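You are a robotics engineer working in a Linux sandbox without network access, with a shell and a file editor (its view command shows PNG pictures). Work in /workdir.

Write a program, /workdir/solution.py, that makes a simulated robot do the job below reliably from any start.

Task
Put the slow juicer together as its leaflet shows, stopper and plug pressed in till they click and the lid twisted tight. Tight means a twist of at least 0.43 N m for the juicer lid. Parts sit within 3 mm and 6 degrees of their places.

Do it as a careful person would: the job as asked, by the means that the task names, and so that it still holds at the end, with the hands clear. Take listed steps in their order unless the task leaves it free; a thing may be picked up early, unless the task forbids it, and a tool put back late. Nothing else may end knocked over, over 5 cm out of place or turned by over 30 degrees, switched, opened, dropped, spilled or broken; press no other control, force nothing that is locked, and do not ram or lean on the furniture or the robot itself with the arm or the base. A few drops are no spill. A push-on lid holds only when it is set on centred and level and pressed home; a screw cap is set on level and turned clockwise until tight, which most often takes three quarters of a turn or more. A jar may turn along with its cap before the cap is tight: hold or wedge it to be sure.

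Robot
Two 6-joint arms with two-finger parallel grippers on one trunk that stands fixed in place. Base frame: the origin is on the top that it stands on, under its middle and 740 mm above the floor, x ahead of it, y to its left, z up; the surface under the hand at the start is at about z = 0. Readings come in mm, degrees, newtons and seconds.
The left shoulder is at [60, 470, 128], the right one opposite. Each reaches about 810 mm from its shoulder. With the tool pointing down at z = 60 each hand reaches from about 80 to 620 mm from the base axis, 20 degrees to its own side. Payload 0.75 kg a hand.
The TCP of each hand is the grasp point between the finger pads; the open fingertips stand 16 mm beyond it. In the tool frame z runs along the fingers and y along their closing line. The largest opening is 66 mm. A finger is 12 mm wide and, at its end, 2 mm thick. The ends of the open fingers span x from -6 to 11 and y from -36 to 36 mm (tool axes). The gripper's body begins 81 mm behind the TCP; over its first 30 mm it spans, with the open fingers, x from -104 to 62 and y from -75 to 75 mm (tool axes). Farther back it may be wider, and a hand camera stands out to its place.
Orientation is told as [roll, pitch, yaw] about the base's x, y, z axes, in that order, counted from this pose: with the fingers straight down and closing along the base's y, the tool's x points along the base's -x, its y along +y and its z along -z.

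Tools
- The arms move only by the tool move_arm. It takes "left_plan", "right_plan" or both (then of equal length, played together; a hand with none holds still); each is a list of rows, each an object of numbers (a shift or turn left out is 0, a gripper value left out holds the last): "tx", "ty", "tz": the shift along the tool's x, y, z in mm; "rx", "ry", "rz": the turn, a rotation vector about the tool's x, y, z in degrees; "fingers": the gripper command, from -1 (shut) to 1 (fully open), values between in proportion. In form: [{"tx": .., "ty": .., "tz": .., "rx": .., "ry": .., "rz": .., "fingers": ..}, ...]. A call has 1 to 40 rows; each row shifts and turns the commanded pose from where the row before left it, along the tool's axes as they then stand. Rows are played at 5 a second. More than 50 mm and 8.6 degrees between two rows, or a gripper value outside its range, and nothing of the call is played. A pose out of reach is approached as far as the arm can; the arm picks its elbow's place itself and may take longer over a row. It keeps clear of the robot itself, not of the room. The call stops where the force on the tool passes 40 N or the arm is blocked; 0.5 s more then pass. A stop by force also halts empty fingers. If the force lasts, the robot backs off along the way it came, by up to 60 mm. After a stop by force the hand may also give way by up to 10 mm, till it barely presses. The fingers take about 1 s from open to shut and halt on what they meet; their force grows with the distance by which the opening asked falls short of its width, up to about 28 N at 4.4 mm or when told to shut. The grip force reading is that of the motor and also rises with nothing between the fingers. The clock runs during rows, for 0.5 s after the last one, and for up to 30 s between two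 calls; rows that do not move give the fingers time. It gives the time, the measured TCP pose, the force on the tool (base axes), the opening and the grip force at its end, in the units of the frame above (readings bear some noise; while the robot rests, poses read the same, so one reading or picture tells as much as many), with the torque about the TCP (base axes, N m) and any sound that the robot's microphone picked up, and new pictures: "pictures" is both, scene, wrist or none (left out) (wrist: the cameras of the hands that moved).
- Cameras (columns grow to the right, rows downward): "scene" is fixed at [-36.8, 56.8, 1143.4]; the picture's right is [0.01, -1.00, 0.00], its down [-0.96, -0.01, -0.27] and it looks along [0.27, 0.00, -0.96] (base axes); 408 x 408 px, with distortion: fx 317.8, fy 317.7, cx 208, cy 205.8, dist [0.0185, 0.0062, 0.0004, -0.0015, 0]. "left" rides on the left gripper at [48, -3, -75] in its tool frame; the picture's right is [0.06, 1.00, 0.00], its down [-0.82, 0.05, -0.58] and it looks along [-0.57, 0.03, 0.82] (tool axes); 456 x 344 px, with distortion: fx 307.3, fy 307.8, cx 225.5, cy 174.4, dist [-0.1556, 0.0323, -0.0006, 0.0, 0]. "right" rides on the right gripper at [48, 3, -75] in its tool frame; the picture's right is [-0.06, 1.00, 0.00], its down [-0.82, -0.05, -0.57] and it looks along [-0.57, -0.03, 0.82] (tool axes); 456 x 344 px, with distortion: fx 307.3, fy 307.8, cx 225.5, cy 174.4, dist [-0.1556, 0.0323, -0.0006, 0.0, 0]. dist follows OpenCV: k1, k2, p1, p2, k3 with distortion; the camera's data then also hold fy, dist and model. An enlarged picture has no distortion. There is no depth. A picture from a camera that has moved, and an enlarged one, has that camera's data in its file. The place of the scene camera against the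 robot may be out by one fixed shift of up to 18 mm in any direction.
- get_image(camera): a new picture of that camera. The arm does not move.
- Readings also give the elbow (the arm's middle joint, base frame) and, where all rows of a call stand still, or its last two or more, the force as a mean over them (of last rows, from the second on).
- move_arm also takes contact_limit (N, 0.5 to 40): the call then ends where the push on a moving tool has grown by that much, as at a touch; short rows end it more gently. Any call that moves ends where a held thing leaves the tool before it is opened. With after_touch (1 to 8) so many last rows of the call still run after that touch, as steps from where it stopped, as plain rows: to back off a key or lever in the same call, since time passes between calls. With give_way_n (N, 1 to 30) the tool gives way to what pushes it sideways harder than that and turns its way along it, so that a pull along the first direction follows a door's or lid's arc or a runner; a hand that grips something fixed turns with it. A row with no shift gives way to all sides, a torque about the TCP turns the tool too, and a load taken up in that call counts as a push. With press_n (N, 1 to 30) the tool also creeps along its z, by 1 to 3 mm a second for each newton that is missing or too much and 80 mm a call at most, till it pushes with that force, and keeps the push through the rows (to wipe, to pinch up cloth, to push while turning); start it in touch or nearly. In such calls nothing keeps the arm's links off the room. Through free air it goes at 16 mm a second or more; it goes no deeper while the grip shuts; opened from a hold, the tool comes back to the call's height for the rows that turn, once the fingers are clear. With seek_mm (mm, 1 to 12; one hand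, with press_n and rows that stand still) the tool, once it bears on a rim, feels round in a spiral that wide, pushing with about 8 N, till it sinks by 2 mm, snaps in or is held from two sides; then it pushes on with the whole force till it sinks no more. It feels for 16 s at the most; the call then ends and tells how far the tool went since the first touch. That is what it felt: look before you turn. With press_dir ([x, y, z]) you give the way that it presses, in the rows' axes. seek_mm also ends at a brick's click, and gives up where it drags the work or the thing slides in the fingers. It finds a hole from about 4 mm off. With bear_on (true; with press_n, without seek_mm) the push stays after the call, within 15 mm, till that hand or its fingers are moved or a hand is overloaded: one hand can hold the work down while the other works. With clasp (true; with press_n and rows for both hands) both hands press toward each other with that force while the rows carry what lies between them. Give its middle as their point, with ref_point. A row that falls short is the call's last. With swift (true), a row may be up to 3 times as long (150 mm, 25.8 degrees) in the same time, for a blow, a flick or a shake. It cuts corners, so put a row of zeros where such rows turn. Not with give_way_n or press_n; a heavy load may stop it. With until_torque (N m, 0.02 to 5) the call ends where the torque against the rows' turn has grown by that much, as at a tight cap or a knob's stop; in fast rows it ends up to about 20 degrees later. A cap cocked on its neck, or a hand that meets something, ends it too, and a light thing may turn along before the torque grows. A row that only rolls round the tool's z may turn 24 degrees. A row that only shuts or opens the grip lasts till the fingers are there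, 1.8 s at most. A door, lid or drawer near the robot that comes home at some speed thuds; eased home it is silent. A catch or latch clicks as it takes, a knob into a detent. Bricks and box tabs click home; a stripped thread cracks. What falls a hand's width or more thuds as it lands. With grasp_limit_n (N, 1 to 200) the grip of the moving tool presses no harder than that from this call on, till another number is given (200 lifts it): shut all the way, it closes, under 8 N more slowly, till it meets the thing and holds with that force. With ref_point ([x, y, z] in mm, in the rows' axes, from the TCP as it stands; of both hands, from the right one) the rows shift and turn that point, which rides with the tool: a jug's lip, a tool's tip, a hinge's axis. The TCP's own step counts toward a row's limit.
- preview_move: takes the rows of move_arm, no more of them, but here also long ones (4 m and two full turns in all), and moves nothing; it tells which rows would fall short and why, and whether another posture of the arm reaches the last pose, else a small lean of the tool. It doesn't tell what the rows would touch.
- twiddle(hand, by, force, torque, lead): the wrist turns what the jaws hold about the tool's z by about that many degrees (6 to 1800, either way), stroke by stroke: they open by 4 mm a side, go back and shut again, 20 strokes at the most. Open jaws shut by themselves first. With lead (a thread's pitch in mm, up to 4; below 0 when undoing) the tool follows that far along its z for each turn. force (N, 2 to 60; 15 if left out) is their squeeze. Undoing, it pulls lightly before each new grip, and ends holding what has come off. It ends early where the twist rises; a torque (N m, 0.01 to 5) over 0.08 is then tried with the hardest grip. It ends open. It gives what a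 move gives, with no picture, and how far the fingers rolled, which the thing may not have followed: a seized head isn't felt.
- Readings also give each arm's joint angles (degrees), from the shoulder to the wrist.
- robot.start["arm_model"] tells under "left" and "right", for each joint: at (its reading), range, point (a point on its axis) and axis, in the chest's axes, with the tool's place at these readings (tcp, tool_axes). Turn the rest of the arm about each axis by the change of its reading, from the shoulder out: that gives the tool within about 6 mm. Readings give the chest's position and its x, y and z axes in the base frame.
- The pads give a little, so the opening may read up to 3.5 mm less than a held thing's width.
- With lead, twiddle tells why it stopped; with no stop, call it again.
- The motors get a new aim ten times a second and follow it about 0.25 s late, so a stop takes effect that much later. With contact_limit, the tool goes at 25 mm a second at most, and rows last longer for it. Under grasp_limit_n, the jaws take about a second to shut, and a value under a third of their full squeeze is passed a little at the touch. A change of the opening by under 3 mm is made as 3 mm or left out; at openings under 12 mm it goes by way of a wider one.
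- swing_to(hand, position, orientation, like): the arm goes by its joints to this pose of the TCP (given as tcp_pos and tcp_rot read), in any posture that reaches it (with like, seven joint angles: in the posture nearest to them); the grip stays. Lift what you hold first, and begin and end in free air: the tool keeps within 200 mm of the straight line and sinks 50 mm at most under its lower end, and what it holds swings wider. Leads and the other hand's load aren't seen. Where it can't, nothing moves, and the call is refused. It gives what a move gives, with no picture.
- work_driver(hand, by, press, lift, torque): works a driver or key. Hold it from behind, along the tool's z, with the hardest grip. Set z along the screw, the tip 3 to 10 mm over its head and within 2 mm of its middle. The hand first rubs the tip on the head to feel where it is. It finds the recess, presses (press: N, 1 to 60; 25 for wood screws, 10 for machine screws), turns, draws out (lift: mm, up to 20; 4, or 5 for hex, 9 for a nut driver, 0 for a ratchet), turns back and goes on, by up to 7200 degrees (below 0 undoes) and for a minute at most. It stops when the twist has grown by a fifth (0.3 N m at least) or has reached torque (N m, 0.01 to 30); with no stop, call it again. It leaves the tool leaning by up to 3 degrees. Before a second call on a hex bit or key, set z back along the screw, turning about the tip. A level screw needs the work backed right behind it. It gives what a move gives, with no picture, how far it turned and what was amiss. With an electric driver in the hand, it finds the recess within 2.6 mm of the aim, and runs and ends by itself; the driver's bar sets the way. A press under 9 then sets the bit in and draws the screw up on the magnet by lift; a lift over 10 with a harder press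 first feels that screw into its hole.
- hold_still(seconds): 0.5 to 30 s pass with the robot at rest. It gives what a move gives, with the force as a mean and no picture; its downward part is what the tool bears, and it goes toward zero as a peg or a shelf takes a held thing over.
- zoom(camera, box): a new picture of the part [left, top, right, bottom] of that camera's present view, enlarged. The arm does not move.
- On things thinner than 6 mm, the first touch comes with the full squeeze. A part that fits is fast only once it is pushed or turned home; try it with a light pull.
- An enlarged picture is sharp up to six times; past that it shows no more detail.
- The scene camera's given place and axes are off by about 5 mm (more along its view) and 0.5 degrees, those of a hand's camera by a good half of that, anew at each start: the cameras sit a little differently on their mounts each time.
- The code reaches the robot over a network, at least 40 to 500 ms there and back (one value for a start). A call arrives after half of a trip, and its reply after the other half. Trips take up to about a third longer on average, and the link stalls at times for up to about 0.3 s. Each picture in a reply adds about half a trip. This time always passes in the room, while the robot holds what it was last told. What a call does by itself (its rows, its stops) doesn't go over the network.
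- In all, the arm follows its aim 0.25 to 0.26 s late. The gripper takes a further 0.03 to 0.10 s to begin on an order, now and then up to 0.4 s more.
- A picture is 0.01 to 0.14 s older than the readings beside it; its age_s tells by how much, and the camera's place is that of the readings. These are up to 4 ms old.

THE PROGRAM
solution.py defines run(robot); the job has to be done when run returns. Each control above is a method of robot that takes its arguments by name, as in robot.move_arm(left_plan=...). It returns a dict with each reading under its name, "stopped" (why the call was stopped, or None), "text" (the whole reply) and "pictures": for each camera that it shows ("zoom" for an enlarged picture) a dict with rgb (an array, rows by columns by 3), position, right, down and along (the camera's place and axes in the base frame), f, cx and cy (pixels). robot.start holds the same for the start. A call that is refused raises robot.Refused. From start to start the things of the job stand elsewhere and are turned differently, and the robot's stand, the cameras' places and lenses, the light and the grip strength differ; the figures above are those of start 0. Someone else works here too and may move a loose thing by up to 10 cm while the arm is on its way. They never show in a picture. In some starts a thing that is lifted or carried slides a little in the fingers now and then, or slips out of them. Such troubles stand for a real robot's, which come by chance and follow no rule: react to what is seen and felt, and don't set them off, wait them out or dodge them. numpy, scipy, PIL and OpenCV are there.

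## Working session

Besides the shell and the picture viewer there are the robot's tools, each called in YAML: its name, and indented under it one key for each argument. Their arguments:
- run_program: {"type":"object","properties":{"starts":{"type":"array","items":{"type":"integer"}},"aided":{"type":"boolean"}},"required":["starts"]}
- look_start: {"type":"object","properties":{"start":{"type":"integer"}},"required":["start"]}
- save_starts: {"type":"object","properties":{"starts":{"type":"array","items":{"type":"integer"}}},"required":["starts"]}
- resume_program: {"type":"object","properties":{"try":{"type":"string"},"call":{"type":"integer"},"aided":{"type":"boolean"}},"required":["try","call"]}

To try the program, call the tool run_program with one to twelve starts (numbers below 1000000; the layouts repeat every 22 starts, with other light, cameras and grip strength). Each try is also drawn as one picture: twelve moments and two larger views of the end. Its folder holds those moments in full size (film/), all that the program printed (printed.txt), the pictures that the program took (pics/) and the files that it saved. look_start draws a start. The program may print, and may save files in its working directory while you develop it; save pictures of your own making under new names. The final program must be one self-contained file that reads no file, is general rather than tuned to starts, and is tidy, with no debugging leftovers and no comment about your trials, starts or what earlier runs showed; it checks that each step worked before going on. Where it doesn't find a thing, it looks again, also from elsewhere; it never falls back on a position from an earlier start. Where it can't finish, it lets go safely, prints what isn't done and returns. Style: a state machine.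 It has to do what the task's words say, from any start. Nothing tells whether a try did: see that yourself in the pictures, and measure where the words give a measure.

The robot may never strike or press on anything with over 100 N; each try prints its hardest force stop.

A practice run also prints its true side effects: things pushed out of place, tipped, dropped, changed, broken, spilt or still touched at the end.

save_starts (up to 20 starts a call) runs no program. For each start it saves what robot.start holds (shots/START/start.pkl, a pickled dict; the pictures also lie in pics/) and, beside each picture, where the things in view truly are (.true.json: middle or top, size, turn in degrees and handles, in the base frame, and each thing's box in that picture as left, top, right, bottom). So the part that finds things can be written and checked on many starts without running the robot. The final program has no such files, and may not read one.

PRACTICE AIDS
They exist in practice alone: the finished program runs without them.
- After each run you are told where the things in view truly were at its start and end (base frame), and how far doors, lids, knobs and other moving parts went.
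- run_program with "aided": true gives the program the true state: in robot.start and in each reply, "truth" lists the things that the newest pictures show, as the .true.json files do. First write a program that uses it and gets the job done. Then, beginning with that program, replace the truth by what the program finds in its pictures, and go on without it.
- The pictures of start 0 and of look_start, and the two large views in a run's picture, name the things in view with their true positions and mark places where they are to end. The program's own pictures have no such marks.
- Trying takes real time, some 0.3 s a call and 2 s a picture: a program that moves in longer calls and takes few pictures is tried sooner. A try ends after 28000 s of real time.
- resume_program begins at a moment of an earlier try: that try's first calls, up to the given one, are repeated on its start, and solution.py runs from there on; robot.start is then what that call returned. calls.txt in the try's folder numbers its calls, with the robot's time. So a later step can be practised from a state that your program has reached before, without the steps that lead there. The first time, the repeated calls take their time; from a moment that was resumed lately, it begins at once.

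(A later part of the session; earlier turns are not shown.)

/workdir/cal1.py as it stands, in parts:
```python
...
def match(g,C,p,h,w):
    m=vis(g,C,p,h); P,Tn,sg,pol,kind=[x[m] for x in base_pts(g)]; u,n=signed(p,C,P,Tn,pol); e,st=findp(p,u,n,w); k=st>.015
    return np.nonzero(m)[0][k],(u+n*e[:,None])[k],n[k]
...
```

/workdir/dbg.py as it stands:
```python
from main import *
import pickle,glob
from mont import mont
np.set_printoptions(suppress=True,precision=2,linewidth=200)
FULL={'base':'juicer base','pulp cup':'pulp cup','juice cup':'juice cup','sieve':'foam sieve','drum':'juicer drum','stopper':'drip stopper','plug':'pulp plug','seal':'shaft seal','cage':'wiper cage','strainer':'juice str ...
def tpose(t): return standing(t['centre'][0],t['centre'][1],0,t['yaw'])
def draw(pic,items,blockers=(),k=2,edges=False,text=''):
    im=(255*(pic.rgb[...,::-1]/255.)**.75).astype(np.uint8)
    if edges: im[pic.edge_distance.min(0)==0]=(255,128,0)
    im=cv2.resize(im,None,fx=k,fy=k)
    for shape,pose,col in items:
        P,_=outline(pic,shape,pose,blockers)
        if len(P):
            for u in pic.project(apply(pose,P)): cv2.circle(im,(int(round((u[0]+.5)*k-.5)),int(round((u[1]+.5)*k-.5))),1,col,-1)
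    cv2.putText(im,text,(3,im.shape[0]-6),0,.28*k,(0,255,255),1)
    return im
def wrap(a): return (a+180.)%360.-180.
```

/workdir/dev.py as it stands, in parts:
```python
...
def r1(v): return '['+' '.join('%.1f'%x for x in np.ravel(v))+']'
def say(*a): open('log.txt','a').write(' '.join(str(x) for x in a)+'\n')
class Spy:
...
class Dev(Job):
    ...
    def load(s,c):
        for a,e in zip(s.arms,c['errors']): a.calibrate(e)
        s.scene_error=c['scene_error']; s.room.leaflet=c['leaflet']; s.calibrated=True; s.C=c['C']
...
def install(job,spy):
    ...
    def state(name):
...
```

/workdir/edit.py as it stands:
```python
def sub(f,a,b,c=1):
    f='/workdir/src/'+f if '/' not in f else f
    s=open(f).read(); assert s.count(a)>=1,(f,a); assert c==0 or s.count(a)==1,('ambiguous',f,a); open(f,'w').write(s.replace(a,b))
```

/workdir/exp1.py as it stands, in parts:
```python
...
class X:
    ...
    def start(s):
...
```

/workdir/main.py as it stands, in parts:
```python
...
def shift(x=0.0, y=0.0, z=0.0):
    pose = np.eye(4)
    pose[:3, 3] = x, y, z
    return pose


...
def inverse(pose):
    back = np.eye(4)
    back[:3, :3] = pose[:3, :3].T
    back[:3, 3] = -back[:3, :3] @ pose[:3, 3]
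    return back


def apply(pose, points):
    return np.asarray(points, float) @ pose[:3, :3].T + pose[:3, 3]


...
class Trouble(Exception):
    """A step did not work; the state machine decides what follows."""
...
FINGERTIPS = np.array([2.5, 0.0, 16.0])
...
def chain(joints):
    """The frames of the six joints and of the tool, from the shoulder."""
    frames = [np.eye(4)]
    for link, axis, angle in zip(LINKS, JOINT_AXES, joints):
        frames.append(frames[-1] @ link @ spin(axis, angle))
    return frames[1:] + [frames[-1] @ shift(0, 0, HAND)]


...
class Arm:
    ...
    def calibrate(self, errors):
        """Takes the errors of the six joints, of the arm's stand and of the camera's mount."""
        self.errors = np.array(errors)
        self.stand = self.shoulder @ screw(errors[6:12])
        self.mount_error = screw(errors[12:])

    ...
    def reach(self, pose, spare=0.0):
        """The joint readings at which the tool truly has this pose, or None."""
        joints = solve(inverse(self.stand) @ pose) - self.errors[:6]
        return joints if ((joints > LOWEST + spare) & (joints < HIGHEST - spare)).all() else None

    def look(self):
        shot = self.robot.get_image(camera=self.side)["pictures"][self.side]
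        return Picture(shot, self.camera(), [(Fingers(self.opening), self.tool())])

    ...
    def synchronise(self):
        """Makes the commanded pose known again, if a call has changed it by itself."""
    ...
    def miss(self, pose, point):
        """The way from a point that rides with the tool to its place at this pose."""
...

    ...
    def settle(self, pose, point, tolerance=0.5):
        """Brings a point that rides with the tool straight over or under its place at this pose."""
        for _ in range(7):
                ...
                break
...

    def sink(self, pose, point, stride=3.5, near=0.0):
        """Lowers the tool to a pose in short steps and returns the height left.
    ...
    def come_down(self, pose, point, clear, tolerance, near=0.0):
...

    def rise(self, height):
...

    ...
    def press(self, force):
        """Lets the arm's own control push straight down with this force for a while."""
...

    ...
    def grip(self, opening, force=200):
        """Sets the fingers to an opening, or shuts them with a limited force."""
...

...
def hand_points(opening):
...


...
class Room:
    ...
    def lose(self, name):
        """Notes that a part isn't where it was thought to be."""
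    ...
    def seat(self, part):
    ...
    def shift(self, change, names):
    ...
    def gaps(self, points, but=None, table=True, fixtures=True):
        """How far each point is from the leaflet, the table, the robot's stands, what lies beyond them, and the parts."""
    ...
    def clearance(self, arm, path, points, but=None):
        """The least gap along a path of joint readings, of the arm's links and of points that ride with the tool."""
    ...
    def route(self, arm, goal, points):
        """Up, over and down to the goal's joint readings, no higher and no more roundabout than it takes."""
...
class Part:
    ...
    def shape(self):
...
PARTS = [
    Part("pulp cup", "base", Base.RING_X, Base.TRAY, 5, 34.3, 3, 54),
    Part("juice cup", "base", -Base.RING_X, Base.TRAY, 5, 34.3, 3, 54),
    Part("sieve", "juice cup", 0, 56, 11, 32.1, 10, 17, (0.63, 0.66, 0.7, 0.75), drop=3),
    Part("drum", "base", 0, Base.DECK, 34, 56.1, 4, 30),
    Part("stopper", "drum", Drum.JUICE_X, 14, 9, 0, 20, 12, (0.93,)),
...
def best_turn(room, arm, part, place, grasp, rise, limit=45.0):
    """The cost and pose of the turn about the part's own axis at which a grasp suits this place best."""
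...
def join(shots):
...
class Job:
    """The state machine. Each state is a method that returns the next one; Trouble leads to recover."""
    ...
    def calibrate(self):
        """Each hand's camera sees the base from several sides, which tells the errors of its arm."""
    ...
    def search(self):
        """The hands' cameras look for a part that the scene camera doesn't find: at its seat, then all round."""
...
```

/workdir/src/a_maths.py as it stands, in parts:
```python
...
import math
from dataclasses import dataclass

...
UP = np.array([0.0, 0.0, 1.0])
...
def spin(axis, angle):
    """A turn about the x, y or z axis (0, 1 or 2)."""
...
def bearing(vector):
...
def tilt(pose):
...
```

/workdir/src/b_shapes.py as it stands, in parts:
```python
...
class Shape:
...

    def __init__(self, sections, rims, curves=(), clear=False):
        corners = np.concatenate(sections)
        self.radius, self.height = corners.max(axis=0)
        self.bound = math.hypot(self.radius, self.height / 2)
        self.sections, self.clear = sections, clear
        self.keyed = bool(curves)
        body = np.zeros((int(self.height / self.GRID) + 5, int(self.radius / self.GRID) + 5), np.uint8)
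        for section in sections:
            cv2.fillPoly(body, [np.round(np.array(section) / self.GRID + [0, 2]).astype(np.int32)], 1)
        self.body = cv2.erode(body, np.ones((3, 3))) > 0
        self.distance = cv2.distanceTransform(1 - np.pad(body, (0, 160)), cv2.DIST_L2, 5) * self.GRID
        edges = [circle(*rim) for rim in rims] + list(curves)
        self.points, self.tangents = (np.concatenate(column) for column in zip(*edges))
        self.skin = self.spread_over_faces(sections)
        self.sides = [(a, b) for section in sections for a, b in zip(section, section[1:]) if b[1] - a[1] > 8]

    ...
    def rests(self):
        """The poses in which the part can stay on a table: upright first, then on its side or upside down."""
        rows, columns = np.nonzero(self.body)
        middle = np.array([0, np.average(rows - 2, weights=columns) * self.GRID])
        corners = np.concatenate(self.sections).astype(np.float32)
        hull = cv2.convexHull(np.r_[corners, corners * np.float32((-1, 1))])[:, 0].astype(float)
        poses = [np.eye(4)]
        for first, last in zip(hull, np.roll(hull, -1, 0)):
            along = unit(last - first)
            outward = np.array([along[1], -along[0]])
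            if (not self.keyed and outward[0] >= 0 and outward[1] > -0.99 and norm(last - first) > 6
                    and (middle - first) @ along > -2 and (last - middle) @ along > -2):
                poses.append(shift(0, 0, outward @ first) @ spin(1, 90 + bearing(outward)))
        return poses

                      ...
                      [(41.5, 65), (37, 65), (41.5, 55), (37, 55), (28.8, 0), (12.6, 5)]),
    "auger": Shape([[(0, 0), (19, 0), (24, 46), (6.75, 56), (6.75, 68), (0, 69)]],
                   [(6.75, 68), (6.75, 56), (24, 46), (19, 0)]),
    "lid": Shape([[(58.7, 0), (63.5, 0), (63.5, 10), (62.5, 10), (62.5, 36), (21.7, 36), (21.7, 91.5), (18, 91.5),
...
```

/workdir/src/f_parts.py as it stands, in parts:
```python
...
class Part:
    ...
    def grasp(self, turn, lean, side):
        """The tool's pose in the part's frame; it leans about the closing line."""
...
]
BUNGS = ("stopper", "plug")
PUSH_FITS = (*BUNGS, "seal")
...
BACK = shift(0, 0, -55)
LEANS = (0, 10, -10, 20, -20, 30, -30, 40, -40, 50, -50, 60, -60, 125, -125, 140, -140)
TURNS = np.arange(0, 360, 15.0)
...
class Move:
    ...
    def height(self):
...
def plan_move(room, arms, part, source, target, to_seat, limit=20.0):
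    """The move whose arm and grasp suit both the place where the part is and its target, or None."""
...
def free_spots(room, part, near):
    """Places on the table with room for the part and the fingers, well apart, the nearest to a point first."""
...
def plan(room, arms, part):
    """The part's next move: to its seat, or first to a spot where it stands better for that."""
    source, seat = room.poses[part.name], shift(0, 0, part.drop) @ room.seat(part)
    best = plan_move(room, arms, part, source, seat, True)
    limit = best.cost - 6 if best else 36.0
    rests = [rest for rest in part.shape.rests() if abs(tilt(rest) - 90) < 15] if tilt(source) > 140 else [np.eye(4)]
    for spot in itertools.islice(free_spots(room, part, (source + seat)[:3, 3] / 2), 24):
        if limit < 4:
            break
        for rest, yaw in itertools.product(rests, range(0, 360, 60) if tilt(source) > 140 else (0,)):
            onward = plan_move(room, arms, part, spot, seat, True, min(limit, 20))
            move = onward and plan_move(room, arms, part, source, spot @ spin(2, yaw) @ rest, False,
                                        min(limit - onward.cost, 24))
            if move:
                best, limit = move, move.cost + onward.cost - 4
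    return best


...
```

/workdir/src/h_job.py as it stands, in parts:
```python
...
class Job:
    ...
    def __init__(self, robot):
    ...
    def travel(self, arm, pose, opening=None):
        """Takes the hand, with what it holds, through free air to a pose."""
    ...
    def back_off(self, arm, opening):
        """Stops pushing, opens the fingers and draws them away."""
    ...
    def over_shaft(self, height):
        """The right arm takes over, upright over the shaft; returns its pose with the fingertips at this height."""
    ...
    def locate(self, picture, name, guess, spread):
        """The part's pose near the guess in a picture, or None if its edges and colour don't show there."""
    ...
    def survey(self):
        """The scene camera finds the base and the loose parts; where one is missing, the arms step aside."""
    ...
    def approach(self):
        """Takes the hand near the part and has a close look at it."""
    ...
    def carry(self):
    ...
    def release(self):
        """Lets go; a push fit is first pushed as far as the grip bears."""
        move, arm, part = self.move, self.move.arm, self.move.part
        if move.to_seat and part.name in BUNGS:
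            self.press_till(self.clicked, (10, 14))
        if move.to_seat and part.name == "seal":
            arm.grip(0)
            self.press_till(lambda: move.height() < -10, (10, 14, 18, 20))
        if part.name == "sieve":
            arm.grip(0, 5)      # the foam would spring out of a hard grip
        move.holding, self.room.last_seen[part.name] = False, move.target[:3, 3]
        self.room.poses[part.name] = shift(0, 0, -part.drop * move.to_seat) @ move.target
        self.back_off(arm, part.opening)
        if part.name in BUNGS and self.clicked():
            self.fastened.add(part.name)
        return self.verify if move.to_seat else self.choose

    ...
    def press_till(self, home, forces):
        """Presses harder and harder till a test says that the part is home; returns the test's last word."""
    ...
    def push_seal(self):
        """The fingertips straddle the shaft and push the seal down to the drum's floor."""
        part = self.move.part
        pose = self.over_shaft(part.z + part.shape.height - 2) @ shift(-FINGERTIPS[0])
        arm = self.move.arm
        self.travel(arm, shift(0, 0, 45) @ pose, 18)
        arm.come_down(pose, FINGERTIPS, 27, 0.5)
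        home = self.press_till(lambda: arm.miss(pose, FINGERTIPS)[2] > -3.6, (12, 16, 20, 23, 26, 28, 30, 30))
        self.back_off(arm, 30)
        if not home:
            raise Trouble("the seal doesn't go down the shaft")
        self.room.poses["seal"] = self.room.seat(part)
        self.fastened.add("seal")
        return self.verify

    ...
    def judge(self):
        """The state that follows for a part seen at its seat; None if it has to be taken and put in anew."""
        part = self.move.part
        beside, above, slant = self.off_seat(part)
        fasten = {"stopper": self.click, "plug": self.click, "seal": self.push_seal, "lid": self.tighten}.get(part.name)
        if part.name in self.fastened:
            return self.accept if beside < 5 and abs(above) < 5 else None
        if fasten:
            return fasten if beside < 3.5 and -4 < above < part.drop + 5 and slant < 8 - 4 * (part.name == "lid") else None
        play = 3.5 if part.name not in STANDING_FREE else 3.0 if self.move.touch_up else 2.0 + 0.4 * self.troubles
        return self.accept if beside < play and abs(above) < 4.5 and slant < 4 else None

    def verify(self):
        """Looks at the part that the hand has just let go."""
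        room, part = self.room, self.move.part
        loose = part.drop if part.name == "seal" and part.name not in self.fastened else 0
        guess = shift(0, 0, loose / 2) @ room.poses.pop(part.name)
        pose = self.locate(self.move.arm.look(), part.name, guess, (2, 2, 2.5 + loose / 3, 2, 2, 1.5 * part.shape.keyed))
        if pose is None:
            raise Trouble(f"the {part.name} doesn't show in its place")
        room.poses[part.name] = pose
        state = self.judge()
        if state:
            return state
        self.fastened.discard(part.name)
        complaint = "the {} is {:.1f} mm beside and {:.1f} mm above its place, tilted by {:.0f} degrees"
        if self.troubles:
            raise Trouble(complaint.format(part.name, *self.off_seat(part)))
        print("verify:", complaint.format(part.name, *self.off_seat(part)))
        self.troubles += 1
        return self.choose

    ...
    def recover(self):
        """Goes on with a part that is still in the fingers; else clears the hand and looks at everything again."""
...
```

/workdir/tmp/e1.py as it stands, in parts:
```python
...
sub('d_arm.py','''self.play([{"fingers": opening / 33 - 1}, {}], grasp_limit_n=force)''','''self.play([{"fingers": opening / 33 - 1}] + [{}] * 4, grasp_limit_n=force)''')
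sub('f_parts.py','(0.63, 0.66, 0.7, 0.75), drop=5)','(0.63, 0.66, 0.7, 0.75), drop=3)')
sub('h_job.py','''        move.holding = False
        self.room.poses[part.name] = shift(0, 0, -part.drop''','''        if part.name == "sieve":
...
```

View /workdir/tmp/a.jpg

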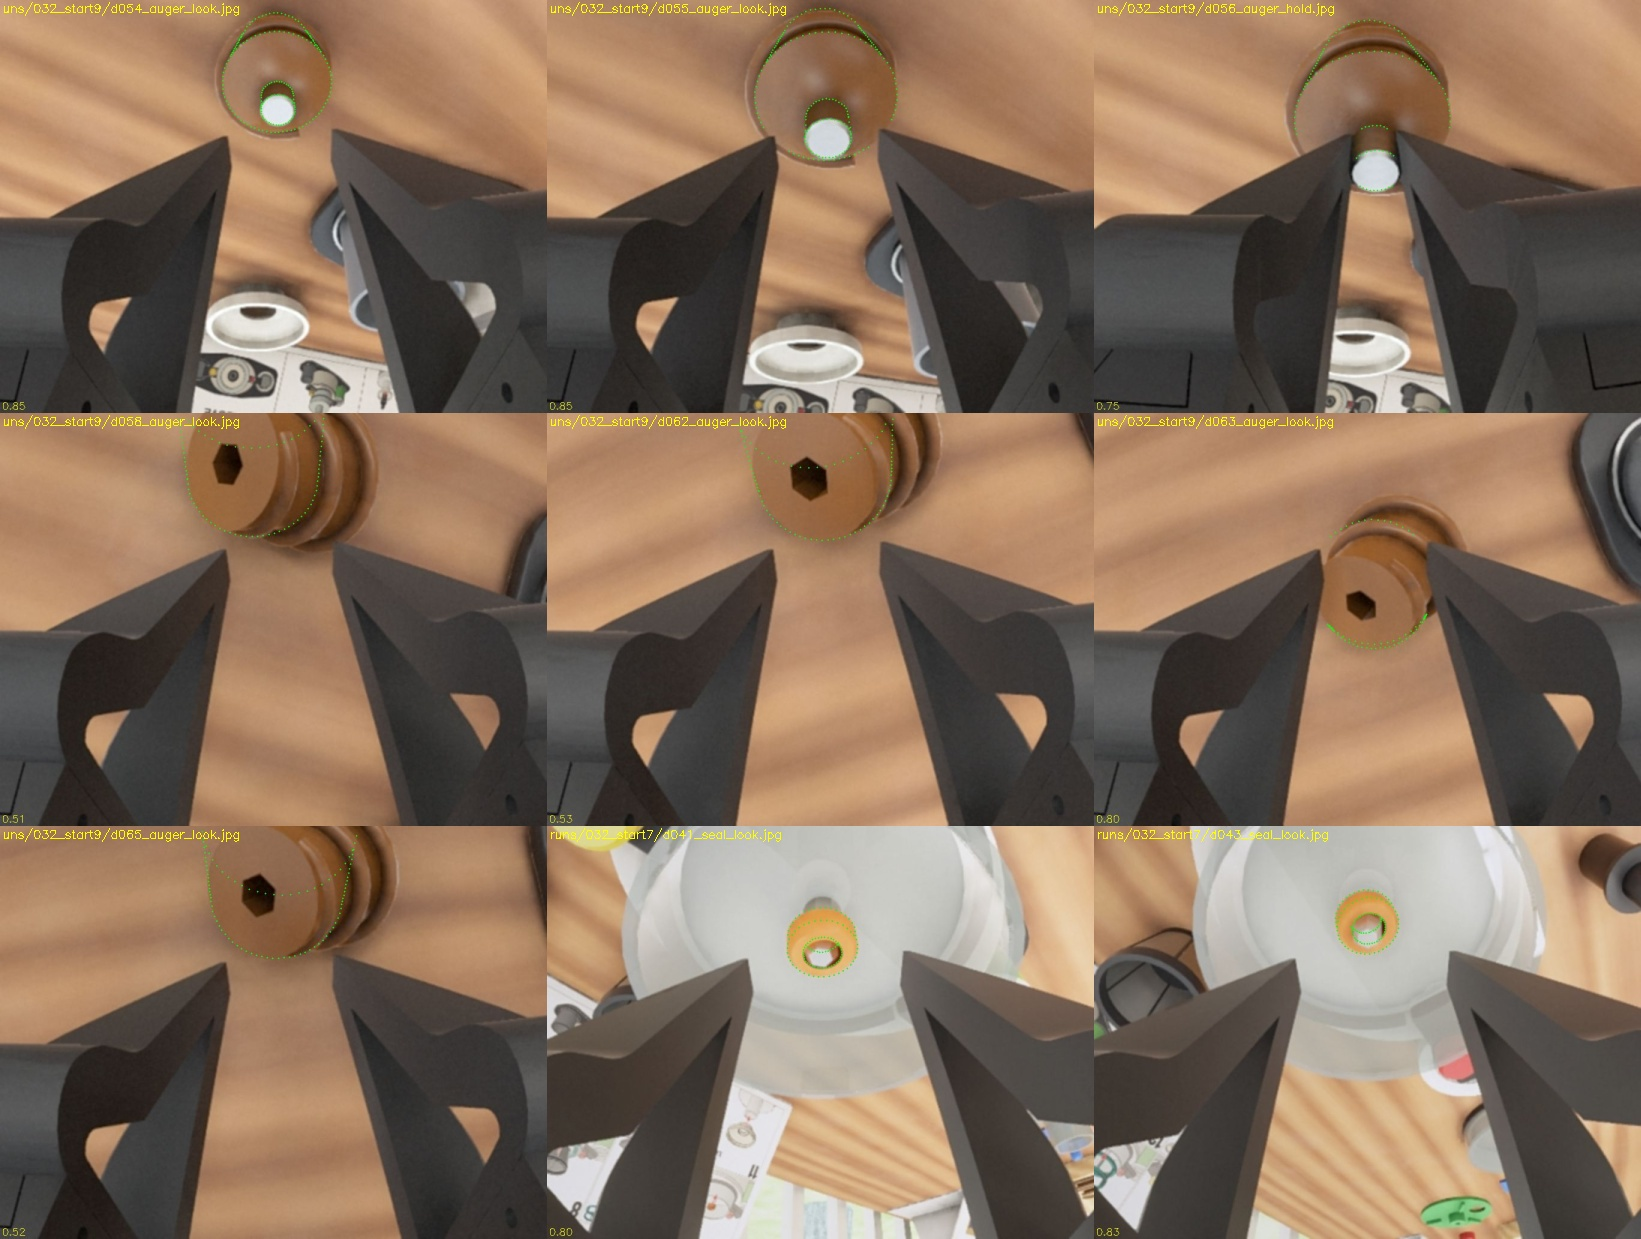

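```bash
cd /workdir && for d in runs/026_* runs/030_* runs/032_*; do echo "## $d"; sed -n '/== seal/,/== cage/p' $d/log.txt | grep -v "P -\|MOVED\|find\|recover\|survey" | awk 'NR<26' | python -c "
import sys,re
out=''
for l in sys.stdin:
    m=re.search(r'press (\d+) tips \[(.*?)\] elbow (\d+) \[(.*?)\] ([\d.]+)',l)
    if m: out+=' p%s[%s]o%s'%(m[1],m[2],m[5]); continue
    m=re.search(r'(look|hold).*T\[.*\] z(\S+) tilt (\d+) yaw (\S+)',l)
    if m: out+=' %s(z%s t%s y%s)'%(m[1][0],m[2],m[3],m[4]); continue
    out+=' '+l.strip()[:22]
print(out)"; grep "^   seal" $d/log.txt; done
```

```text
## runs/026_start4
 == seal right lean 10  l(z0 t0 y30) h(z25 t1 y31) h(z158 t1 y5) p10[-0.5 0.4 11.1]o22.6 l(z120 t3 y7) > push_seal call 282 t l(z110 t1 y7) == cage right lean 0 c
   seal T[289.0 -68.0] z110 tilt 1 yaw 7
## runs/026_start6
 == seal right lean 0 c l(z0 t0 y114) h(z24 t1 y111) h(z157 t1 y91) p10[-0.4 -0.0 15.8]o22.0 p14[0.1 0.6 4.4]o22.0 l(z115 t1 y91) > push_seal call 295 t p12[-0.4 0.4 12.9]o17.9 p16[-0.4 0.6 10.4]o17.9 l(z111 t1 y91) == cage right lean 0 c
   seal T[308.0 -78.0] z111 tilt 0 yaw 90
## runs/026_start7
 == seal right lean 10  l(z0 t0 y-92) h(z25 t0 y-92) h(z155 t2 y-73) p10[0.5 1.1 19.5]o22.8 p14[0.7 1.2 18.6]o22.8 p18[1.5 1.3 10.4]o22.4 l(z122 t0 y-70) > push_seal call 310 t p12[-0.4 -0.0 17.9]o17.5 p16[-0.4 -0.0 17.6]o17.5 p20[-0.3 0.3 8.9]o17.5 l(z110 t2 y-70) == cage right lean 0 c
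   seal T[349.0 -46.0] z110 tilt 0 yaw -70
## runs/026_start8
 == seal right lean 0 c l(z0 t0 y-175) h(z25 t0 y-177) h(z155 t2 y168) p10[0.2 0.4 18.4]o21.9 p14[0.5 0.5 14.7]o21.9 p18[0.7 0.7 3.3]o21.9 l(z114 t2 y168) > push_seal call 320 t p12[0.6 -0.3 12.0]o18.1 p16[0.6 -0.3 11.8]o18.1 p20[0.4 -0.2 11.4]o18.1 p23[0.4 -0.2 10.4]o18.1 l(z112 t0 y168) == cage right lean 0 c
   seal T[320.0 -69.0] z111 tilt 0 yaw 168
## runs/030_start0
 == seal right lean 10  l(z0 t0 y178) l(z0 t0 y178) h(z27 t0 y180) h(z155 t1 y-164) p10[0.2 0.0 15.7]o21.9 p14[-0.2 -0.3 1.1]o22.2 l(z111 t2 y-161) > push_seal call 316 t l(z110 t0 y-162) == cage right lean 0 c
   seal T[320.0 -69.0] z111 tilt 0 yaw -162
## runs/030_start1
 == seal right lean 20  l(z0 t0 y-8) l(z0 t0 y-8) h(z22 t1 y-11) h(z159 t2 y-102) p10[0.7 1.7 18.7]o22.0 p14[0.3 1.9 13.4]o22.0 p18[0.6 1.8 2.4]o22.0 l(z111 t5 y-107) > push_seal call 334 t l(z110 t0 y-107) == cage right lean 0 c
   seal T[320.0 -69.0] z111 tilt 1 yaw -107
## runs/030_start2
 == seal left lean 40 c l(z0 t0 y-54) l(z0 t0 y-54) h(z20 t1 y-54) h(z151 t1 y-54) p10[0.3 -1.5 23.1]o21.9 p14[0.3 -1.4 22.3]o21.9 p18[0.3 -1.7 20.7]o21.9 p20[0.4 -1.7 20.6]o21.9 l(z129 t1 y-53) > push_seal call 1067  p12[0.2 0.4 23.6]o18.1 p16[0.3 0.6 10.3]o18.4 l(z111 t3 y-53) == cage right lean 0 c
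   seal T[370.0 -70.0] z112 tilt 0 yaw -53
## runs/030_start3
 == seal right lean 0 c l(z0 t0 y66) l(z0 t0 y66) h(z26 t0 y67) h(z155 t3 y70) p10[0.4 0.2 16.1]o22.0 p14[0.3 0.3 13.9]o22.0 p18[0.1 0.3 2.8]o22.0 l(z116 t2 y75) > push_seal call 347 t p12[-0.2 0.0 13.7]o18.0 p16[-0.3 0.1 13.0]o18.0 p20[-0.1 -0.1 12.2]o18.0 p23[-0.1 0.1 9.8]o18.0 l(z110 t4 y75) == cage right lean 0 c
   seal T[320.0 -70.0] z110 tilt 3 yaw 75
## runs/032_start10
 == seal right lean 0 c l(z0 t0 y30) l(z0 t0 y30) h(z27 t0 y29) h(z157 t3 y-21) p10[0.9 0.8 10.2]o22.0 p14[0.9 1.1 -0.0]o22.0 l(z112 t5 y-26) > push_seal call 395 t l(z110 t0 y-27) == cage right lean 0 c
   seal T[320.0 -70.0] z110 tilt 0 yaw -28
## runs/032_start11
 == seal right lean 0 c l(z0 t0 y-68) l(z0 t0 y-68) h(z27 t0 y-68) h(z156 t1 y-83) p10[0.3 0.4 15.5]o22.1 p14[0.3 0.8 13.9]o22.1 p18[0.4 1.0 9.9]o22.1 p20[1.0 1.8 0.3]o21.8 l(z117 t1 y-83) > push_seal call 395 t p12[0.8 -0.0 12.0]o17.8 p16[0.7 -0.1 10.1]o17.8 l(z111 t1 y-83) == cage right lean 0 c
   seal T[317.0 -67.0] z111 tilt 1 yaw -83
## runs/032_start5
 == seal right lean 0 c l(z0 t0 y-67) l(z0 t0 y-67) h(z23 t0 y-64) h(z154 t3 y-22) p10[0.4 0.5 16.1]o22.0 p14[0.6 0.5 15.8]o22.0 p18[0.7 0.6 12.9]o22.0 p20[0.8 1.2 5.1]o22.0 l(z121 t1 y-20) > push_seal call 352 t p12[0.0 0.3 19.0]o18.0 p16[0.1 0.3 17.8]o18.2 p20[-0.2 0.4 12.0]o18.2 p23[-0.0 0.6 8.4]o18.2 l(z110 t0 y-19) == cage right lean 0 c
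   seal T[285.0 -51.0] z110 tilt 0 yaw -19
## runs/032_start7
 == seal right lean 10  l(z0 t0 y-92) l(z0 t0 y-92) h(z26 t1 y-92) h(z156 t2 y-74) p10[0.9 1.0 17.8]o22.4 p14[0.8 1.3 16.3]o22.4 p18[1.1 1.9 11.9]o22.0 p20[1.8 2.5 1.0]o19.4 l(z124 t9 y-60) > push_seal call 295 t p12[0.5 -0.4 23.8]o19.8 p16[0.8 -0.6 22.7]o20.1 p20[0.7 -0.8 22.5]o20.1 p23[0.6 -0.9 21.7]o20.1 p26[0.7 -1.0 21.1]o20.1 p28[0.4 -0.9 20.3]o20.1 p30[0.6 -0.7 19.4]o20.1 p30[0.6 -0.9 18.2]o20.1 TROUBLE push_seal the  == seal right lean 10  l(z118 t10 y-61) l(z118 t10 y-61) [350] None stopped in  TROUBLE grasp the righ
   seal T[348.0 -46.0] z120 tilt 8 yaw -63
## runs/032_start9
 == seal right lean 10  l(z0 t0 y-127) l(z0 t0 y-127) h(z27 t0 y-125) h(z153 t1 y-95) p10[-0.5 0.9 3.4]o22.3 l(z113 t6 y-92) > push_seal call 340 t l(z111 t9 y-93) == cage right lean 0 c
   seal T[361.0 -65.0] z111 tilt 9 yaw -93
```

```bash
cd /workdir && grep -n "held thing left" runs/0[12]*/log.txt runs/03*/log.txt | grep -v "032_start7\|TROUBLE" | cut -c1-90; for d in 030_start2 030_start3 032_start10 032_start9; do echo "## $d"; grep -B3 -A9 "^    \[.*held thing left" runs/$d/log.txt | cut -c1-170 | grep -v "P -"; done; grep -n "^462\|^461\|^460" runs/032_start9/calls.txt | cut -c1-300; head -3 runs/032_start9/calls.txt
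```

```text
runs/017_start1/log.txt:83:    [282] None stopped in row 6 (right hand): the held thing le
runs/017_start1/log.txt:86:    [284] None stopped in row 5 (right hand): the held thing le
runs/017_start1/log.txt:96:    [303] None stopped in row 3 (right hand): the held thing le
runs/017_start3/log.txt:79:    [285] None stopped in row 2 (right hand): the held thing le
runs/017_start3/log.txt:86:    [300] None stopped in row 6 (right hand): the held thing le
runs/017_start5/log.txt:79:    [299] None stopped in row 6 (right hand): the held thing le
runs/017_start5/log.txt:88:    [315] None stopped in row 6 (right hand): the held thing le
runs/017_start5/log.txt:97:    [331] None stopped in row 6 (right hand): the held thing le
runs/028_start8/log.txt:110:    [461] None stopped in row 5 (right hand): the held thing l
runs/030_start0/log.txt:87:    [352] None stopped in row 6 (right hand): the held thing le
runs/030_start3/log.txt:160:    [591] None stopped in row 3 (right hand): the held thing l
runs/032_start10/log.txt:165:    [638] None stopped in row 4 (right hand): the held thing 
runs/032_start9/log.txt:126:    [462] None stopped in row 13 (right hand): the held thing 
## 030_start2
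## 030_start3
   [587] come_down [-0.3 -0.4 -0.4] P 0/2.5 1/-0.8 2/9.1 2/3.8 3/-0.4
    [588] MOVED hopper [467.0 -201.0 18.0] [463.0 -202.0 18.0] 0
  hold sup 0.97 seen 0.12 k 1.00 n 1 [0.6 0.1 4.3 -1.5 0.2 5.9] open 1.6 tilt 1.4 at [459.1 -203.4] z20.7 T[460.0 -204.0] z20 tilt 1 yaw -90
    [591] None stopped in row 3 (right hand): the held thing left the tool; the commanded pose is now the measured one
 TROUBLE carry the right arm stopped in row 3 (right hand): the held thing left the tool; the commanded pose is now the measured one
 > recover call 591 t 1104 real 859
 > survey call 594 t 1110 real 862
  find True missing [] 
    hopper 0.93 at [460.0 -192.5] z0.0 tilt 0 T[457.0 -194.0] z0 tilt 0 yaw -90
== hopper right lean 0 cost 0.2   call 604 t 1123 real 876
  look hopper  sup 0.90 seen 0.35 col 0.64 [-3.6 -0.6 -0.2] at [456.3 -193.1] z-0.2 tilt 0.2 T[457.0 -194.0] z0 tilt 0 yaw -90
  look hopper  sup 0.95 seen 0.23 col 0.62 [-0.0 -0.1 -0.3] at [456.5 -193.1] z-0.5 tilt 0.5 T[457.0 -194.0] z0 tilt 0 yaw -90
   [616] come_down [0.3 0.0 -1.9] P 1/3.3 -0/-1.4 -4/4.8 -3/1.0 -5/-1.9
## 032_start10
   [634] come_down [0.0 0.4 -0.2] P 0/1.9 0/0.3 -0/8.9 -2/3.0 -1/-0.2
    [635] MOVED hopper [466.0 -193.0 18.0] [470.0 -191.0 18.0] 1
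  hold sup 0.99 seen 0.18 k 1.00 n 1 [-0.5 0.5 1.0 0.3 0.8 -4.7] open 1.6 tilt 1.8 at [466.7 -193.7] z22.7 T[467.0 -193.0] z23 tilt 1 yaw -90
    [638] None stopped in row 4 (right hand): the held thing left the tool; the commanded pose is now the measured one
 TROUBLE carry the right arm stopped in row 4 (right hand): the held thing left the tool; the commanded pose is now the measured one
 > recover call 638 t 1281 real 1443
 > survey call 641 t 1287 real 1446
  find True missing [] 
    hopper 0.91 at [454.8 -150.3] z-0.0 tilt 0 T[455.0 -151.0] z0 tilt 0 yaw -91
== hopper right lean 0 cost 0.2   call 651 t 1300 real 1465
  look hopper  sup 0.91 seen 0.39 col 0.83 [0.4 -0.7 -0.3] at [455.2 -151.0] z-0.3 tilt 0.1 T[455.0 -151.0] z0 tilt 0 yaw -91
  look hopper  sup 0.94 seen 0.25 col 0.79 [-0.5 -0.3 0.3] at [454.8 -151.3] z0.0 tilt 0.4 T[455.0 -151.0] z0 tilt 0 yaw -91
## 032_start9
  hold sup 0.75 seen 0.56 k 1.00 n 1 [0.4 -0.2 -0.5 0.5 -0.4 -0.9] open 13.0 tilt 0.9 at [284.6 -330.4] z26.1 T[287.0 -332.0] z27 tilt 0 yaw -88
    [462] MOVED pulp cup [363.0 -198.0 47.0] [363.0 -195.0 47.0] 0
    [462] None stopped in row 13 (right hand): the held thing left the tool; the commanded pose is now the measured one
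 TROUBLE carry the right arm stopped in row 13 (right hand): the held thing left the tool; the commanded pose is now the measured one
 > recover call 462 t 959 real 931
 > survey call 465 t 965 real 935
  find True missing [] 
    auger 0.55 at [359.3 -359.2] z68.3 tilt 172 T[355.0 -351.0] z-16 tilt 135 yaw 123
== auger right lean 140 cost 3.2 RELAY [370.0 -320.0]  call 474 t 976 real 959
  look auger FAILED sup 0.51 seen 0.38 col 0.55 [-6.5 -6.2 -0.2] at [354.7 -367.5] z68.0 tilt 170.9 T[355.0 -351.0] z-16 tilt 135 yaw 123
 TROUBLE approach the auger is not where it was
 > recover call 478 t 1002 real 976
460:460 954.6 s move_arm
461:461 954.9 s get_image
462:462 959.1 s move_arm
1 0.9 s swing_to
2 7.0 s move_arm
3 8.0 s swing_to
```

```bash
cd /workdir && python - <<'EOF'
import glob,re
for d in sorted(glob.glob('runs/02[4-9]_*')+glob.glob('runs/03*')):
    try: L=open(d+'/log.txt').read().split('\n')
    except: continue
    part='';k=0;out=[]
    for l in L:
        m=re.match(r'== (.*?) (right|left)',l)
        if m: part=m[1];k=0
        m=re.match(r'\s+hold sup ([\d.]+).*? n \d+ \[(.*?)\] open ([\d.]+)',l)
        if m:
            k+=1; v=[float(x) for x in m[2].split()]
            if (max(abs(v[0]),abs(v[2]))>(3 if k==1 else 1.8) or abs(v[4])>(6 if k==1 else 3)) and part not in('sieve',): out.append('%s#%d[%s]'%(part,k,m[2]))
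        if 'held thing left' in l and l.startswith('    ['): out.append('OUT:'+part)
    if out: print(d[5:],' '.join(out)[:420])
EOF
```

```text
025_start4 plug#3[0.1 0.0 -1.0 -0.0 3.5 0.1]
026_start4 plug#3[-0.9 0.1 -0.4 0.3 13.2 -0.3]
026_start6 auger#2[-2.1 -0.2 4.4 0.0 -0.6 -2.2]
026_start7 auger#3[0.4 0.1 -2.7 0.1 -3.5 0.2]
028_start8 juice cup#13[-0.2 0.5 -1.9 0.5 -1.5 -0.1] OUT:sieve
030_start0 juice cup#2[-0.2 0.6 -2.0 -0.7 -1.5 -0.1] OUT:cage
030_start1 auger#2[0.7 0.0 -2.1 -0.3 -1.9 -0.5] lid#2[1.2 -0.0 3.4 0.1 0.9 -0.1]
030_start3 hopper#1[0.6 0.1 4.3 -1.5 0.2 5.9] OUT:hopper
032_start10 OUT:hopper
032_start11 lid#2[-0.8 0.0 1.9 -0.0 0.9 0.1]
032_start5 plug#2[0.4 -0.0 2.3 -0.0 0.3 -0.1] auger#2[0.6 0.0 -2.0 -0.5 -0.7 1.9] hopper#2[0.1 0.1 3.7 -0.6 3.9 0.2]
032_start7 OUT:seal OUT:seal OUT:seal OUT:seal OUT:seal OUT:seal OUT:seal OUT:seal
032_start9 OUT:auger
```

```bash
cd /workdir && cat > tmp/t2.py <<'EOF'
import sys; sys.path.insert(0,'/workdir')
from dbg import *
for run,s,name,row in [('032',9,'auger',13),('032',10,'hopper',4),('030',3,'hopper',3),('030',0,'cage',6)]:
    st=pickle.load(open(f'/workdir/shots/{s}/start.pkl','rb'))
    class R: start=st
    job=Job(R); c=pickle.load(open('/workdir/tmp/cal3_%s.pkl'%'_'.join('%.0f'%v for v in st['pictures']['scene']['position']),'rb'))
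    for a,e in zip(job.arms,c['errors']): a.calibrate(e)
    for f in sorted(glob.glob(f'runs/{run}_start{s}/p*.pkl')):
        d=pickle.load(open(f,'rb'))
        if d['kind']=='hold' and d['name']==name: break
    room=job.room; room.poses=d['poses']; room.seated=d['seated']; room.leaflet=c['leaflet']; arm=job.arms[0]; part=[p for p in PARTS if p.name==name][0]
    tool=d['fingers'][1]; arm.joints=arm.aim=arm.reach(tool); grasp=inverse(d['pose'])@tool
    cost,T=best_turn(room,arm,part,shift(0,0,part.drop)@room.seat(part),grasp,part.entry+22)
    pts=np.r_[hand_points(10),apply(inverse(grasp),part.shape.points[::5])]
    path=room.route(arm,arm.reach(shift(0,0,part.entry+22)@T@grasp),pts)
    print(name,row,len(path),[tuple((arm.tool(j)@inverse(grasp))[:3,3].round().astype(int).tolist()) for j in path[:row+1]])
EOF
python tmp/t2.py; grep -h "auger" runs/013*/printed.txt | tail -5 | cut -c1-250
```

```text
auger 13 25 [(287, -330, 46), (287, -330, 66), (287, -330, 66), (294, -322, 74), (302, -313, 83), (311, -301, 94), (320, -288, 105), (329, -274, 118), (338, -258, 130), (347, -241, 143), (354, -224, 156), (361, -207, 168), (366, -189, 179), (369, -172, 189)]
hopper 4 27 [(469, -196, 43), (469, -196, 63), (469, -196, 83), (469, -196, 103), (469, -196, 123)]
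hopper 3 29 [(471, -212, 41), (471, -212, 61), (471, -212, 81), (471, -212, 101)]
cage 6 23 [(384, -347, 46), (384, -347, 66), (384, -347, 66), (390, -337, 74), (396, -323, 84), (402, -306, 96), (408, -287, 109)]
 look auger sup 0.84 seen 0.68 [ 0.53  0.18 -1.14]
```

```bash
cd /workdir && cat > tmp/e2.py <<'EOF'
from edit import sub
sub('h_job.py','''self.press_till(lambda: move.height() < -10, (10, 14, 18, 20))''','''self.press_till(lambda: move.height() < -6, (10, 13))''')
sub('h_job.py','''        """The fingertips straddle the shaft and push the seal down to the drum's floor."""
        part = self.move.part
        pose = self.over_shaft(part.z + part.shape.height - 2) @ shift(-FINGERTIPS[0])
        arm = self.move.arm
        self.travel(arm, shift(0, 0, 45) @ pose, 18)
        arm.come_down(pose, FINGERTIPS, 27, 0.5)
        home = self.press_till(lambda: arm.miss(pose, FINGERTIPS)[2] > -3.6, (12, 16, 20, 23, 26, 28, 30, 30))
        self.back_off(arm, 30)
        if not home:
            raise Trouble("the seal doesn't go down the shaft")
''','''        """The fingertips straddle the shaft, one over the seal's higher side, and push the seal down to the floor."""
        part, seal = self.move.part, self.room.poses["seal"]
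        pose = self.over_shaft(part.z + part.shape.height - 2)
        turn = (bearing(seal[:, 2]) - bearing(pose[:, 1]) + 90) % 180 - 90
        pose = pose @ spin(2, -turn * (tilt(seal) > 2.5)) @ shift(-FINGERTIPS[0])
        arm, forces = self.move.arm, (12, 16, 20, 23, 26, 28, 30, 30, 30, 30)
        self.travel(arm, shift(0, 0, 45) @ pose, 18.5)
        arm.come_down(shift(0, 0, 16) @ pose, FINGERTIPS, 11, 0.5)
        self.press_till(lambda: arm.miss(pose, FINGERTIPS)[2] > -18, forces)
        arm.synchronise()
        arm.grip(15)
        arm.settle(pose, FINGERTIPS)
        arm.sink(pose, FINGERTIPS)
        home = self.press_till(lambda: arm.miss(pose, FINGERTIPS)[2] > -4.5, forces)
        arm.press(25)
        self.back_off(arm, 30)
        if not home:
            raise Trouble("the seal doesn't go down the shaft")
''')
sub('h_job.py','''        if part.name in self.fastened:
            return self.accept if beside < 5 and abs(above) < 5 else None
''','''        if part.name == "seal" and beside < 4 and above < part.drop + 7 and slant < 40:
            level = slant < 4.5 + self.troubles
            return self.accept if part.name in self.fastened and above < 4 and level else self.push_seal
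        if part.name in self.fastened:
            return self.accept if beside < 5 and abs(above) < 5 else None
''')
sub('h_job.py','''"plug": self.click, "seal": self.push_seal, "lid"''','''"plug": self.click, "lid"''')
sub('h_job.py','''        pose = self.locate(self.move.arm.look(), part.name, guess, (2, 2, 2.5 + loose / 3, 2, 2, 1.5 * part.shape.keyed))
''','''        slant = 5 if part.name == "seal" else 2
        spread = (2, 2, 2.5 + loose / 3, slant, slant, 1.5 * part.shape.keyed)
        pose = self.locate(self.move.arm.look(), part.name, guess, spread)
''')
sub('h_job.py','''        state = self.judge()
        if state:
            return state
''','''        state = self.judge()
        if state:
            self.troubles += part.name in self.fastened and state != self.accept
            return state
''')
sub('f_parts.py','''    best = plan_move(room, arms, part, source, seat, True)
    limit = best.cost - 6 if best else 36.0
    rests = [rest for rest in part.shape.rests() if abs(tilt(rest) - 90) < 15] if tilt(source) > 140 else [np.eye(4)]
    for spot in itertools.islice(free_spots(room, part, (source + seat)[:3, 3] / 2), 24):
        if limit < 4:
            break
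        for rest, yaw in itertools.product(rests, range(0, 360, 60) if tilt(source) > 140 else (0,)):
            onward = plan_move(room, arms, part, spot, seat, True, min(limit, 20))
            move = onward and plan_move(room, arms, part, source, spot @ spin(2, yaw) @ rest, False,
                                        min(limit - onward.cost, 24))
            if move:
                best, limit = move, move.cost + onward.cost - 4
    return best
''','''    if tilt(source) > 115:
        return plan_laying(room, arms, part, source)
    best = plan_move(room, arms, part, source, seat, True) if tilt(source) < 45 else None
    limit = best.cost - 6 if best else 36.0
    for spot in itertools.islice(free_spots(room, part, (source + seat)[:3, 3] / 2), 24):
        if limit < 4:
            break
        onward = plan_move(room, arms, part, spot, seat, True, min(limit, 20))
        move = onward and plan_move(room, arms, part, source, spot, False, min(limit - onward.cost, 24))
        if move:
            best, limit = move, move.cost + onward.cost - 4
    return best


def plan_laying(room, arms, part, source):
    """The move that takes a part which rests head down by its foot and lays it on its side, or None."""
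    best, limit = None, 24.0
    part = replace(part, offset=0, **FOOT_HOLDS.get(part.name, {}))
    rests = [rest for rest in part.shape.rests() if abs(tilt(rest) - 90) < 25]
    for spot in itertools.islice(free_spots(room, part, np.array([330, source[1, 3]])), 6):
        for rest, yaw in itertools.product(rests, range(0, 360, 45)):
            middle = apply(rest, (0, 0, part.shape.height / 2)) * (1, 1, 0)
            move = plan_move(room, arms, part, source, spot @ spin(2, yaw) @ shift(*-middle) @ rest, False, limit)
            if move:
                best, limit = move, move.cost - 1
    return best
''')
sub('f_parts.py','''BUNGS = (''','''FOOT_HOLDS = {"auger": {"width": 50, "tips": 14}, "pusher": {"width": 34, "tips": 14},
              "strainer": {"width": 58, "tips": 1}, "stopper": {"tips": 9}, "plug": {"tips": 9}}
BUNGS = (''')
sub('f_parts.py','60, -60, 125, -125, 140, -140)','60, -60, 110, -110, 125, -125, 140, -140)')
sub('a_maths.py','from dataclasses import dataclass','from dataclasses import dataclass, replace')
sub('b_shapes.py','''def __init__(self, sections, rims, curves=(), clear=False):''','''def __init__(self, sections, rims, curves=(), clear=False, ribs=()):''')
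sub('b_shapes.py','''        corners = np.concatenate(sections)
        self.radius, self.height = corners.max(axis=0)''','''        self.corners = np.array([*itertools.chain(*sections), *ribs], np.float32)
        self.radius, self.height = self.corners.max(axis=0).tolist()''')
sub('b_shapes.py','''        self.sections, self.clear = sections, clear
        self.keyed = bool(curves)''','''        self.clear, self.keyed = clear, bool(curves)''')
sub('b_shapes.py','''        corners = np.concatenate(self.sections).astype(np.float32)
        hull = cv2.convexHull(np.r_[corners, corners * np.float32((-1, 1))])''','''        hull = cv2.convexHull(np.r_[self.corners, self.corners * np.float32((-1, 1))])''')
sub('b_shapes.py','''[(6.75, 68), (6.75, 56), (24, 46), (19, 0)]),''','''[(6.75, 68), (6.75, 56), (24, 46), (19, 0), (6, 0)], ribs=[(23, 3), (28, 47)]),''')
sub('b_shapes.py','(6.75, 68), (0, 69)]]','(6.75, 69), (0, 69)]]')
EOF
python tmp/e2.py && ./build.sh && python lint.py | tail -3; grep -n "sections" src/*.py | head -20; python -c "
from dbg import *
for p in PARTS: print(p.name,[(round(tilt(r)),round(apply(r,(0,0,p.shape.height/2))[2])) for r in p.shape.rests()])"
cat > exp11.py <<'EOF'
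from dev import *
def steps(job,state,stop):
    while state and state.__name__ not in stop: state=state()
def run(robot,names=None,seed=0):
    import dev; dev.T0=time.time()
    spy=Spy(robot); job=spy.job=Dev(spy); job.C=np.eye(4); job.until=None; install(job,spy); room=job.room
    steps(job,job.survey,('choose',)); rng=np.random.default_rng(int(abs(spy.start['pictures']['scene']['position'][1]))+seed)
    job.judge=lambda:None; job.near_juicer=lambda n:False
    for name in names or ['auger','stopper','pusher','plug','strainer','auger','pulp cup','stopper','auger','cage','hopper','seal','sieve']:
        part=next(p for p in PARTS if p.name==name)
        if name not in room.poses or tilt(room.poses[name])>30: say('#### skip',name); continue
        try:
            m=None
            for spot in itertools.islice(free_spots(room,part,room.poses[name][:3,3]*.5+np.array([330,np.sign(room.poses[name][1,3]+60)*300-60,0])*.5),12):
                if room.gaps(spot[None,:3,3]+30*UP,name,table=False)[0]<(70 if part.shape.height>40 else 50): continue
                m=plan_move(room,job.arms,part,room.poses[name],spot,False,6)
                if m: break
            if not m: say('#### no spot',name); continue
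            job.move=m; job.approach(); job.grasp(); job.carry(); arm=m.arm
            for k in range(30):
                lean=rng.uniform(35,60)*rng.choice([-1,1]); h=rng.uniform(10,70)
                P=m.target@m.grasp; T=P@shift(0,0,16)@spin(1,lean)@shift(0,0,-16); B=T@inverse(m.grasp); W=apply(B,part.shape.points)
                T=shift(*(m.target[:2,3]-apply(B,(0,0,part.shape.height/2))[:2]),h-W[:,2].min())@T; j=arm.reach(T,3)
                if j is not None and room.clearance(arm,[j],hand_points(66))>10: break
            else: T=shift(0,0,100)@P; lean=0
            job.travel(arm,T); m.holding=False; arm.grip(66); arm.rise(30); room.last_seen[name]=m.target[:3,3]
        except Trouble as e:
            say('#### setup trouble',e); job.recover()
        job.troubles=0
        for k in range(6):
            try:
                job.survey() if name not in room.poses or k==0 or fresh else 0; fresh=True
                t=spy.truth[name]; P=room.poses.get(name)
                say('####',name,k,'truth',r1(t['centre']),t['tilt'],'seen',None if P is None else (r1(apply(job.C@P,(0,0,part.shape.height/2))),round(tilt(P))))
                if P is None: job.troubles+=1; continue
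                if tilt(P)<30 and t['tilt']<30: break
                t0=time.time()
                if tilt(P)>115: m=plan_laying(room,job.arms,part,P)
                else:
                    m=None
                    for spot in itertools.islice(free_spots(room,part,P[:3,3]),12):
                        c=plan_move(room,job.arms,part,P,spot,False,m.cost-2 if m else 24); m=c or m
                if m is None: say('#### no plan'); room.lose(name); break
                job.move=m; steps(job,job.approach,('choose',))
            except Trouble as e:
                job.troubles+=1; say('#### trouble',e)
                try:
                    s=job.recover()
                    if s.__name__!='survey': steps(job,s,('choose',))
                except Trouble as e: say('#### again',e); job.move.arm.synchronise(); job.move.arm.grip(66); job.move.holding=False
    say('END')
EOF
echo "import sys; sys.path.insert(0,'/workdir')
from exp11 import run" > solution.py
```

```text
unused globals set()
unused attrs set()
long []
src/b_shapes.py:20:    """A turned part: its sections in (radius, height) and the edges that show in a picture."""
src/b_shapes.py:24:    def __init__(self, sections, rims, curves=(), clear=False, ribs=()):
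src/b_shapes.py:25:        self.corners = np.array([*itertools.chain(*sections), *ribs], np.float32)
src/b_shapes.py:30:        for section in sections:
src/b_shapes.py:36:        self.skin = self.spread_over_faces(sections)
src/b_shapes.py:37:        self.sides = [(a, b) for section in sections for a, b in zip(section, section[1:]) if b[1] - a[1] > 8]
src/b_shapes.py:64:    def spread_over_faces(sections, count=160):
src/b_shapes.py:67:                                for section in sections
pulp cup [(0, 35), (180, 35), (88, 34)]
juice cup [(0, 35), (180, 35), (88, 34)]
sieve [(0, 12), (180, 12), (90, 37)]
drum [(0, 25)]
stopper [(0, 11), (180, 11), (70, 10), (90, 10)]
plug [(0, 11), (180, 11), (70, 14), (90, 14)]
seal [(0, 4), (180, 4), (90, 12)]
cage [(0, 28), (96, 50), (180, 27)]
strainer [(0, 32), (180, 32), (77, 35)]
auger [(0, 34), (134, 29), (180, 34), (84, 26)]
lid [(0, 46), (92, 62), (126, 45), (180, 46)]
hopper [(0, 18), (180, 17)]
pusher [(0, 40), (180, 40), (84, 21)]
```

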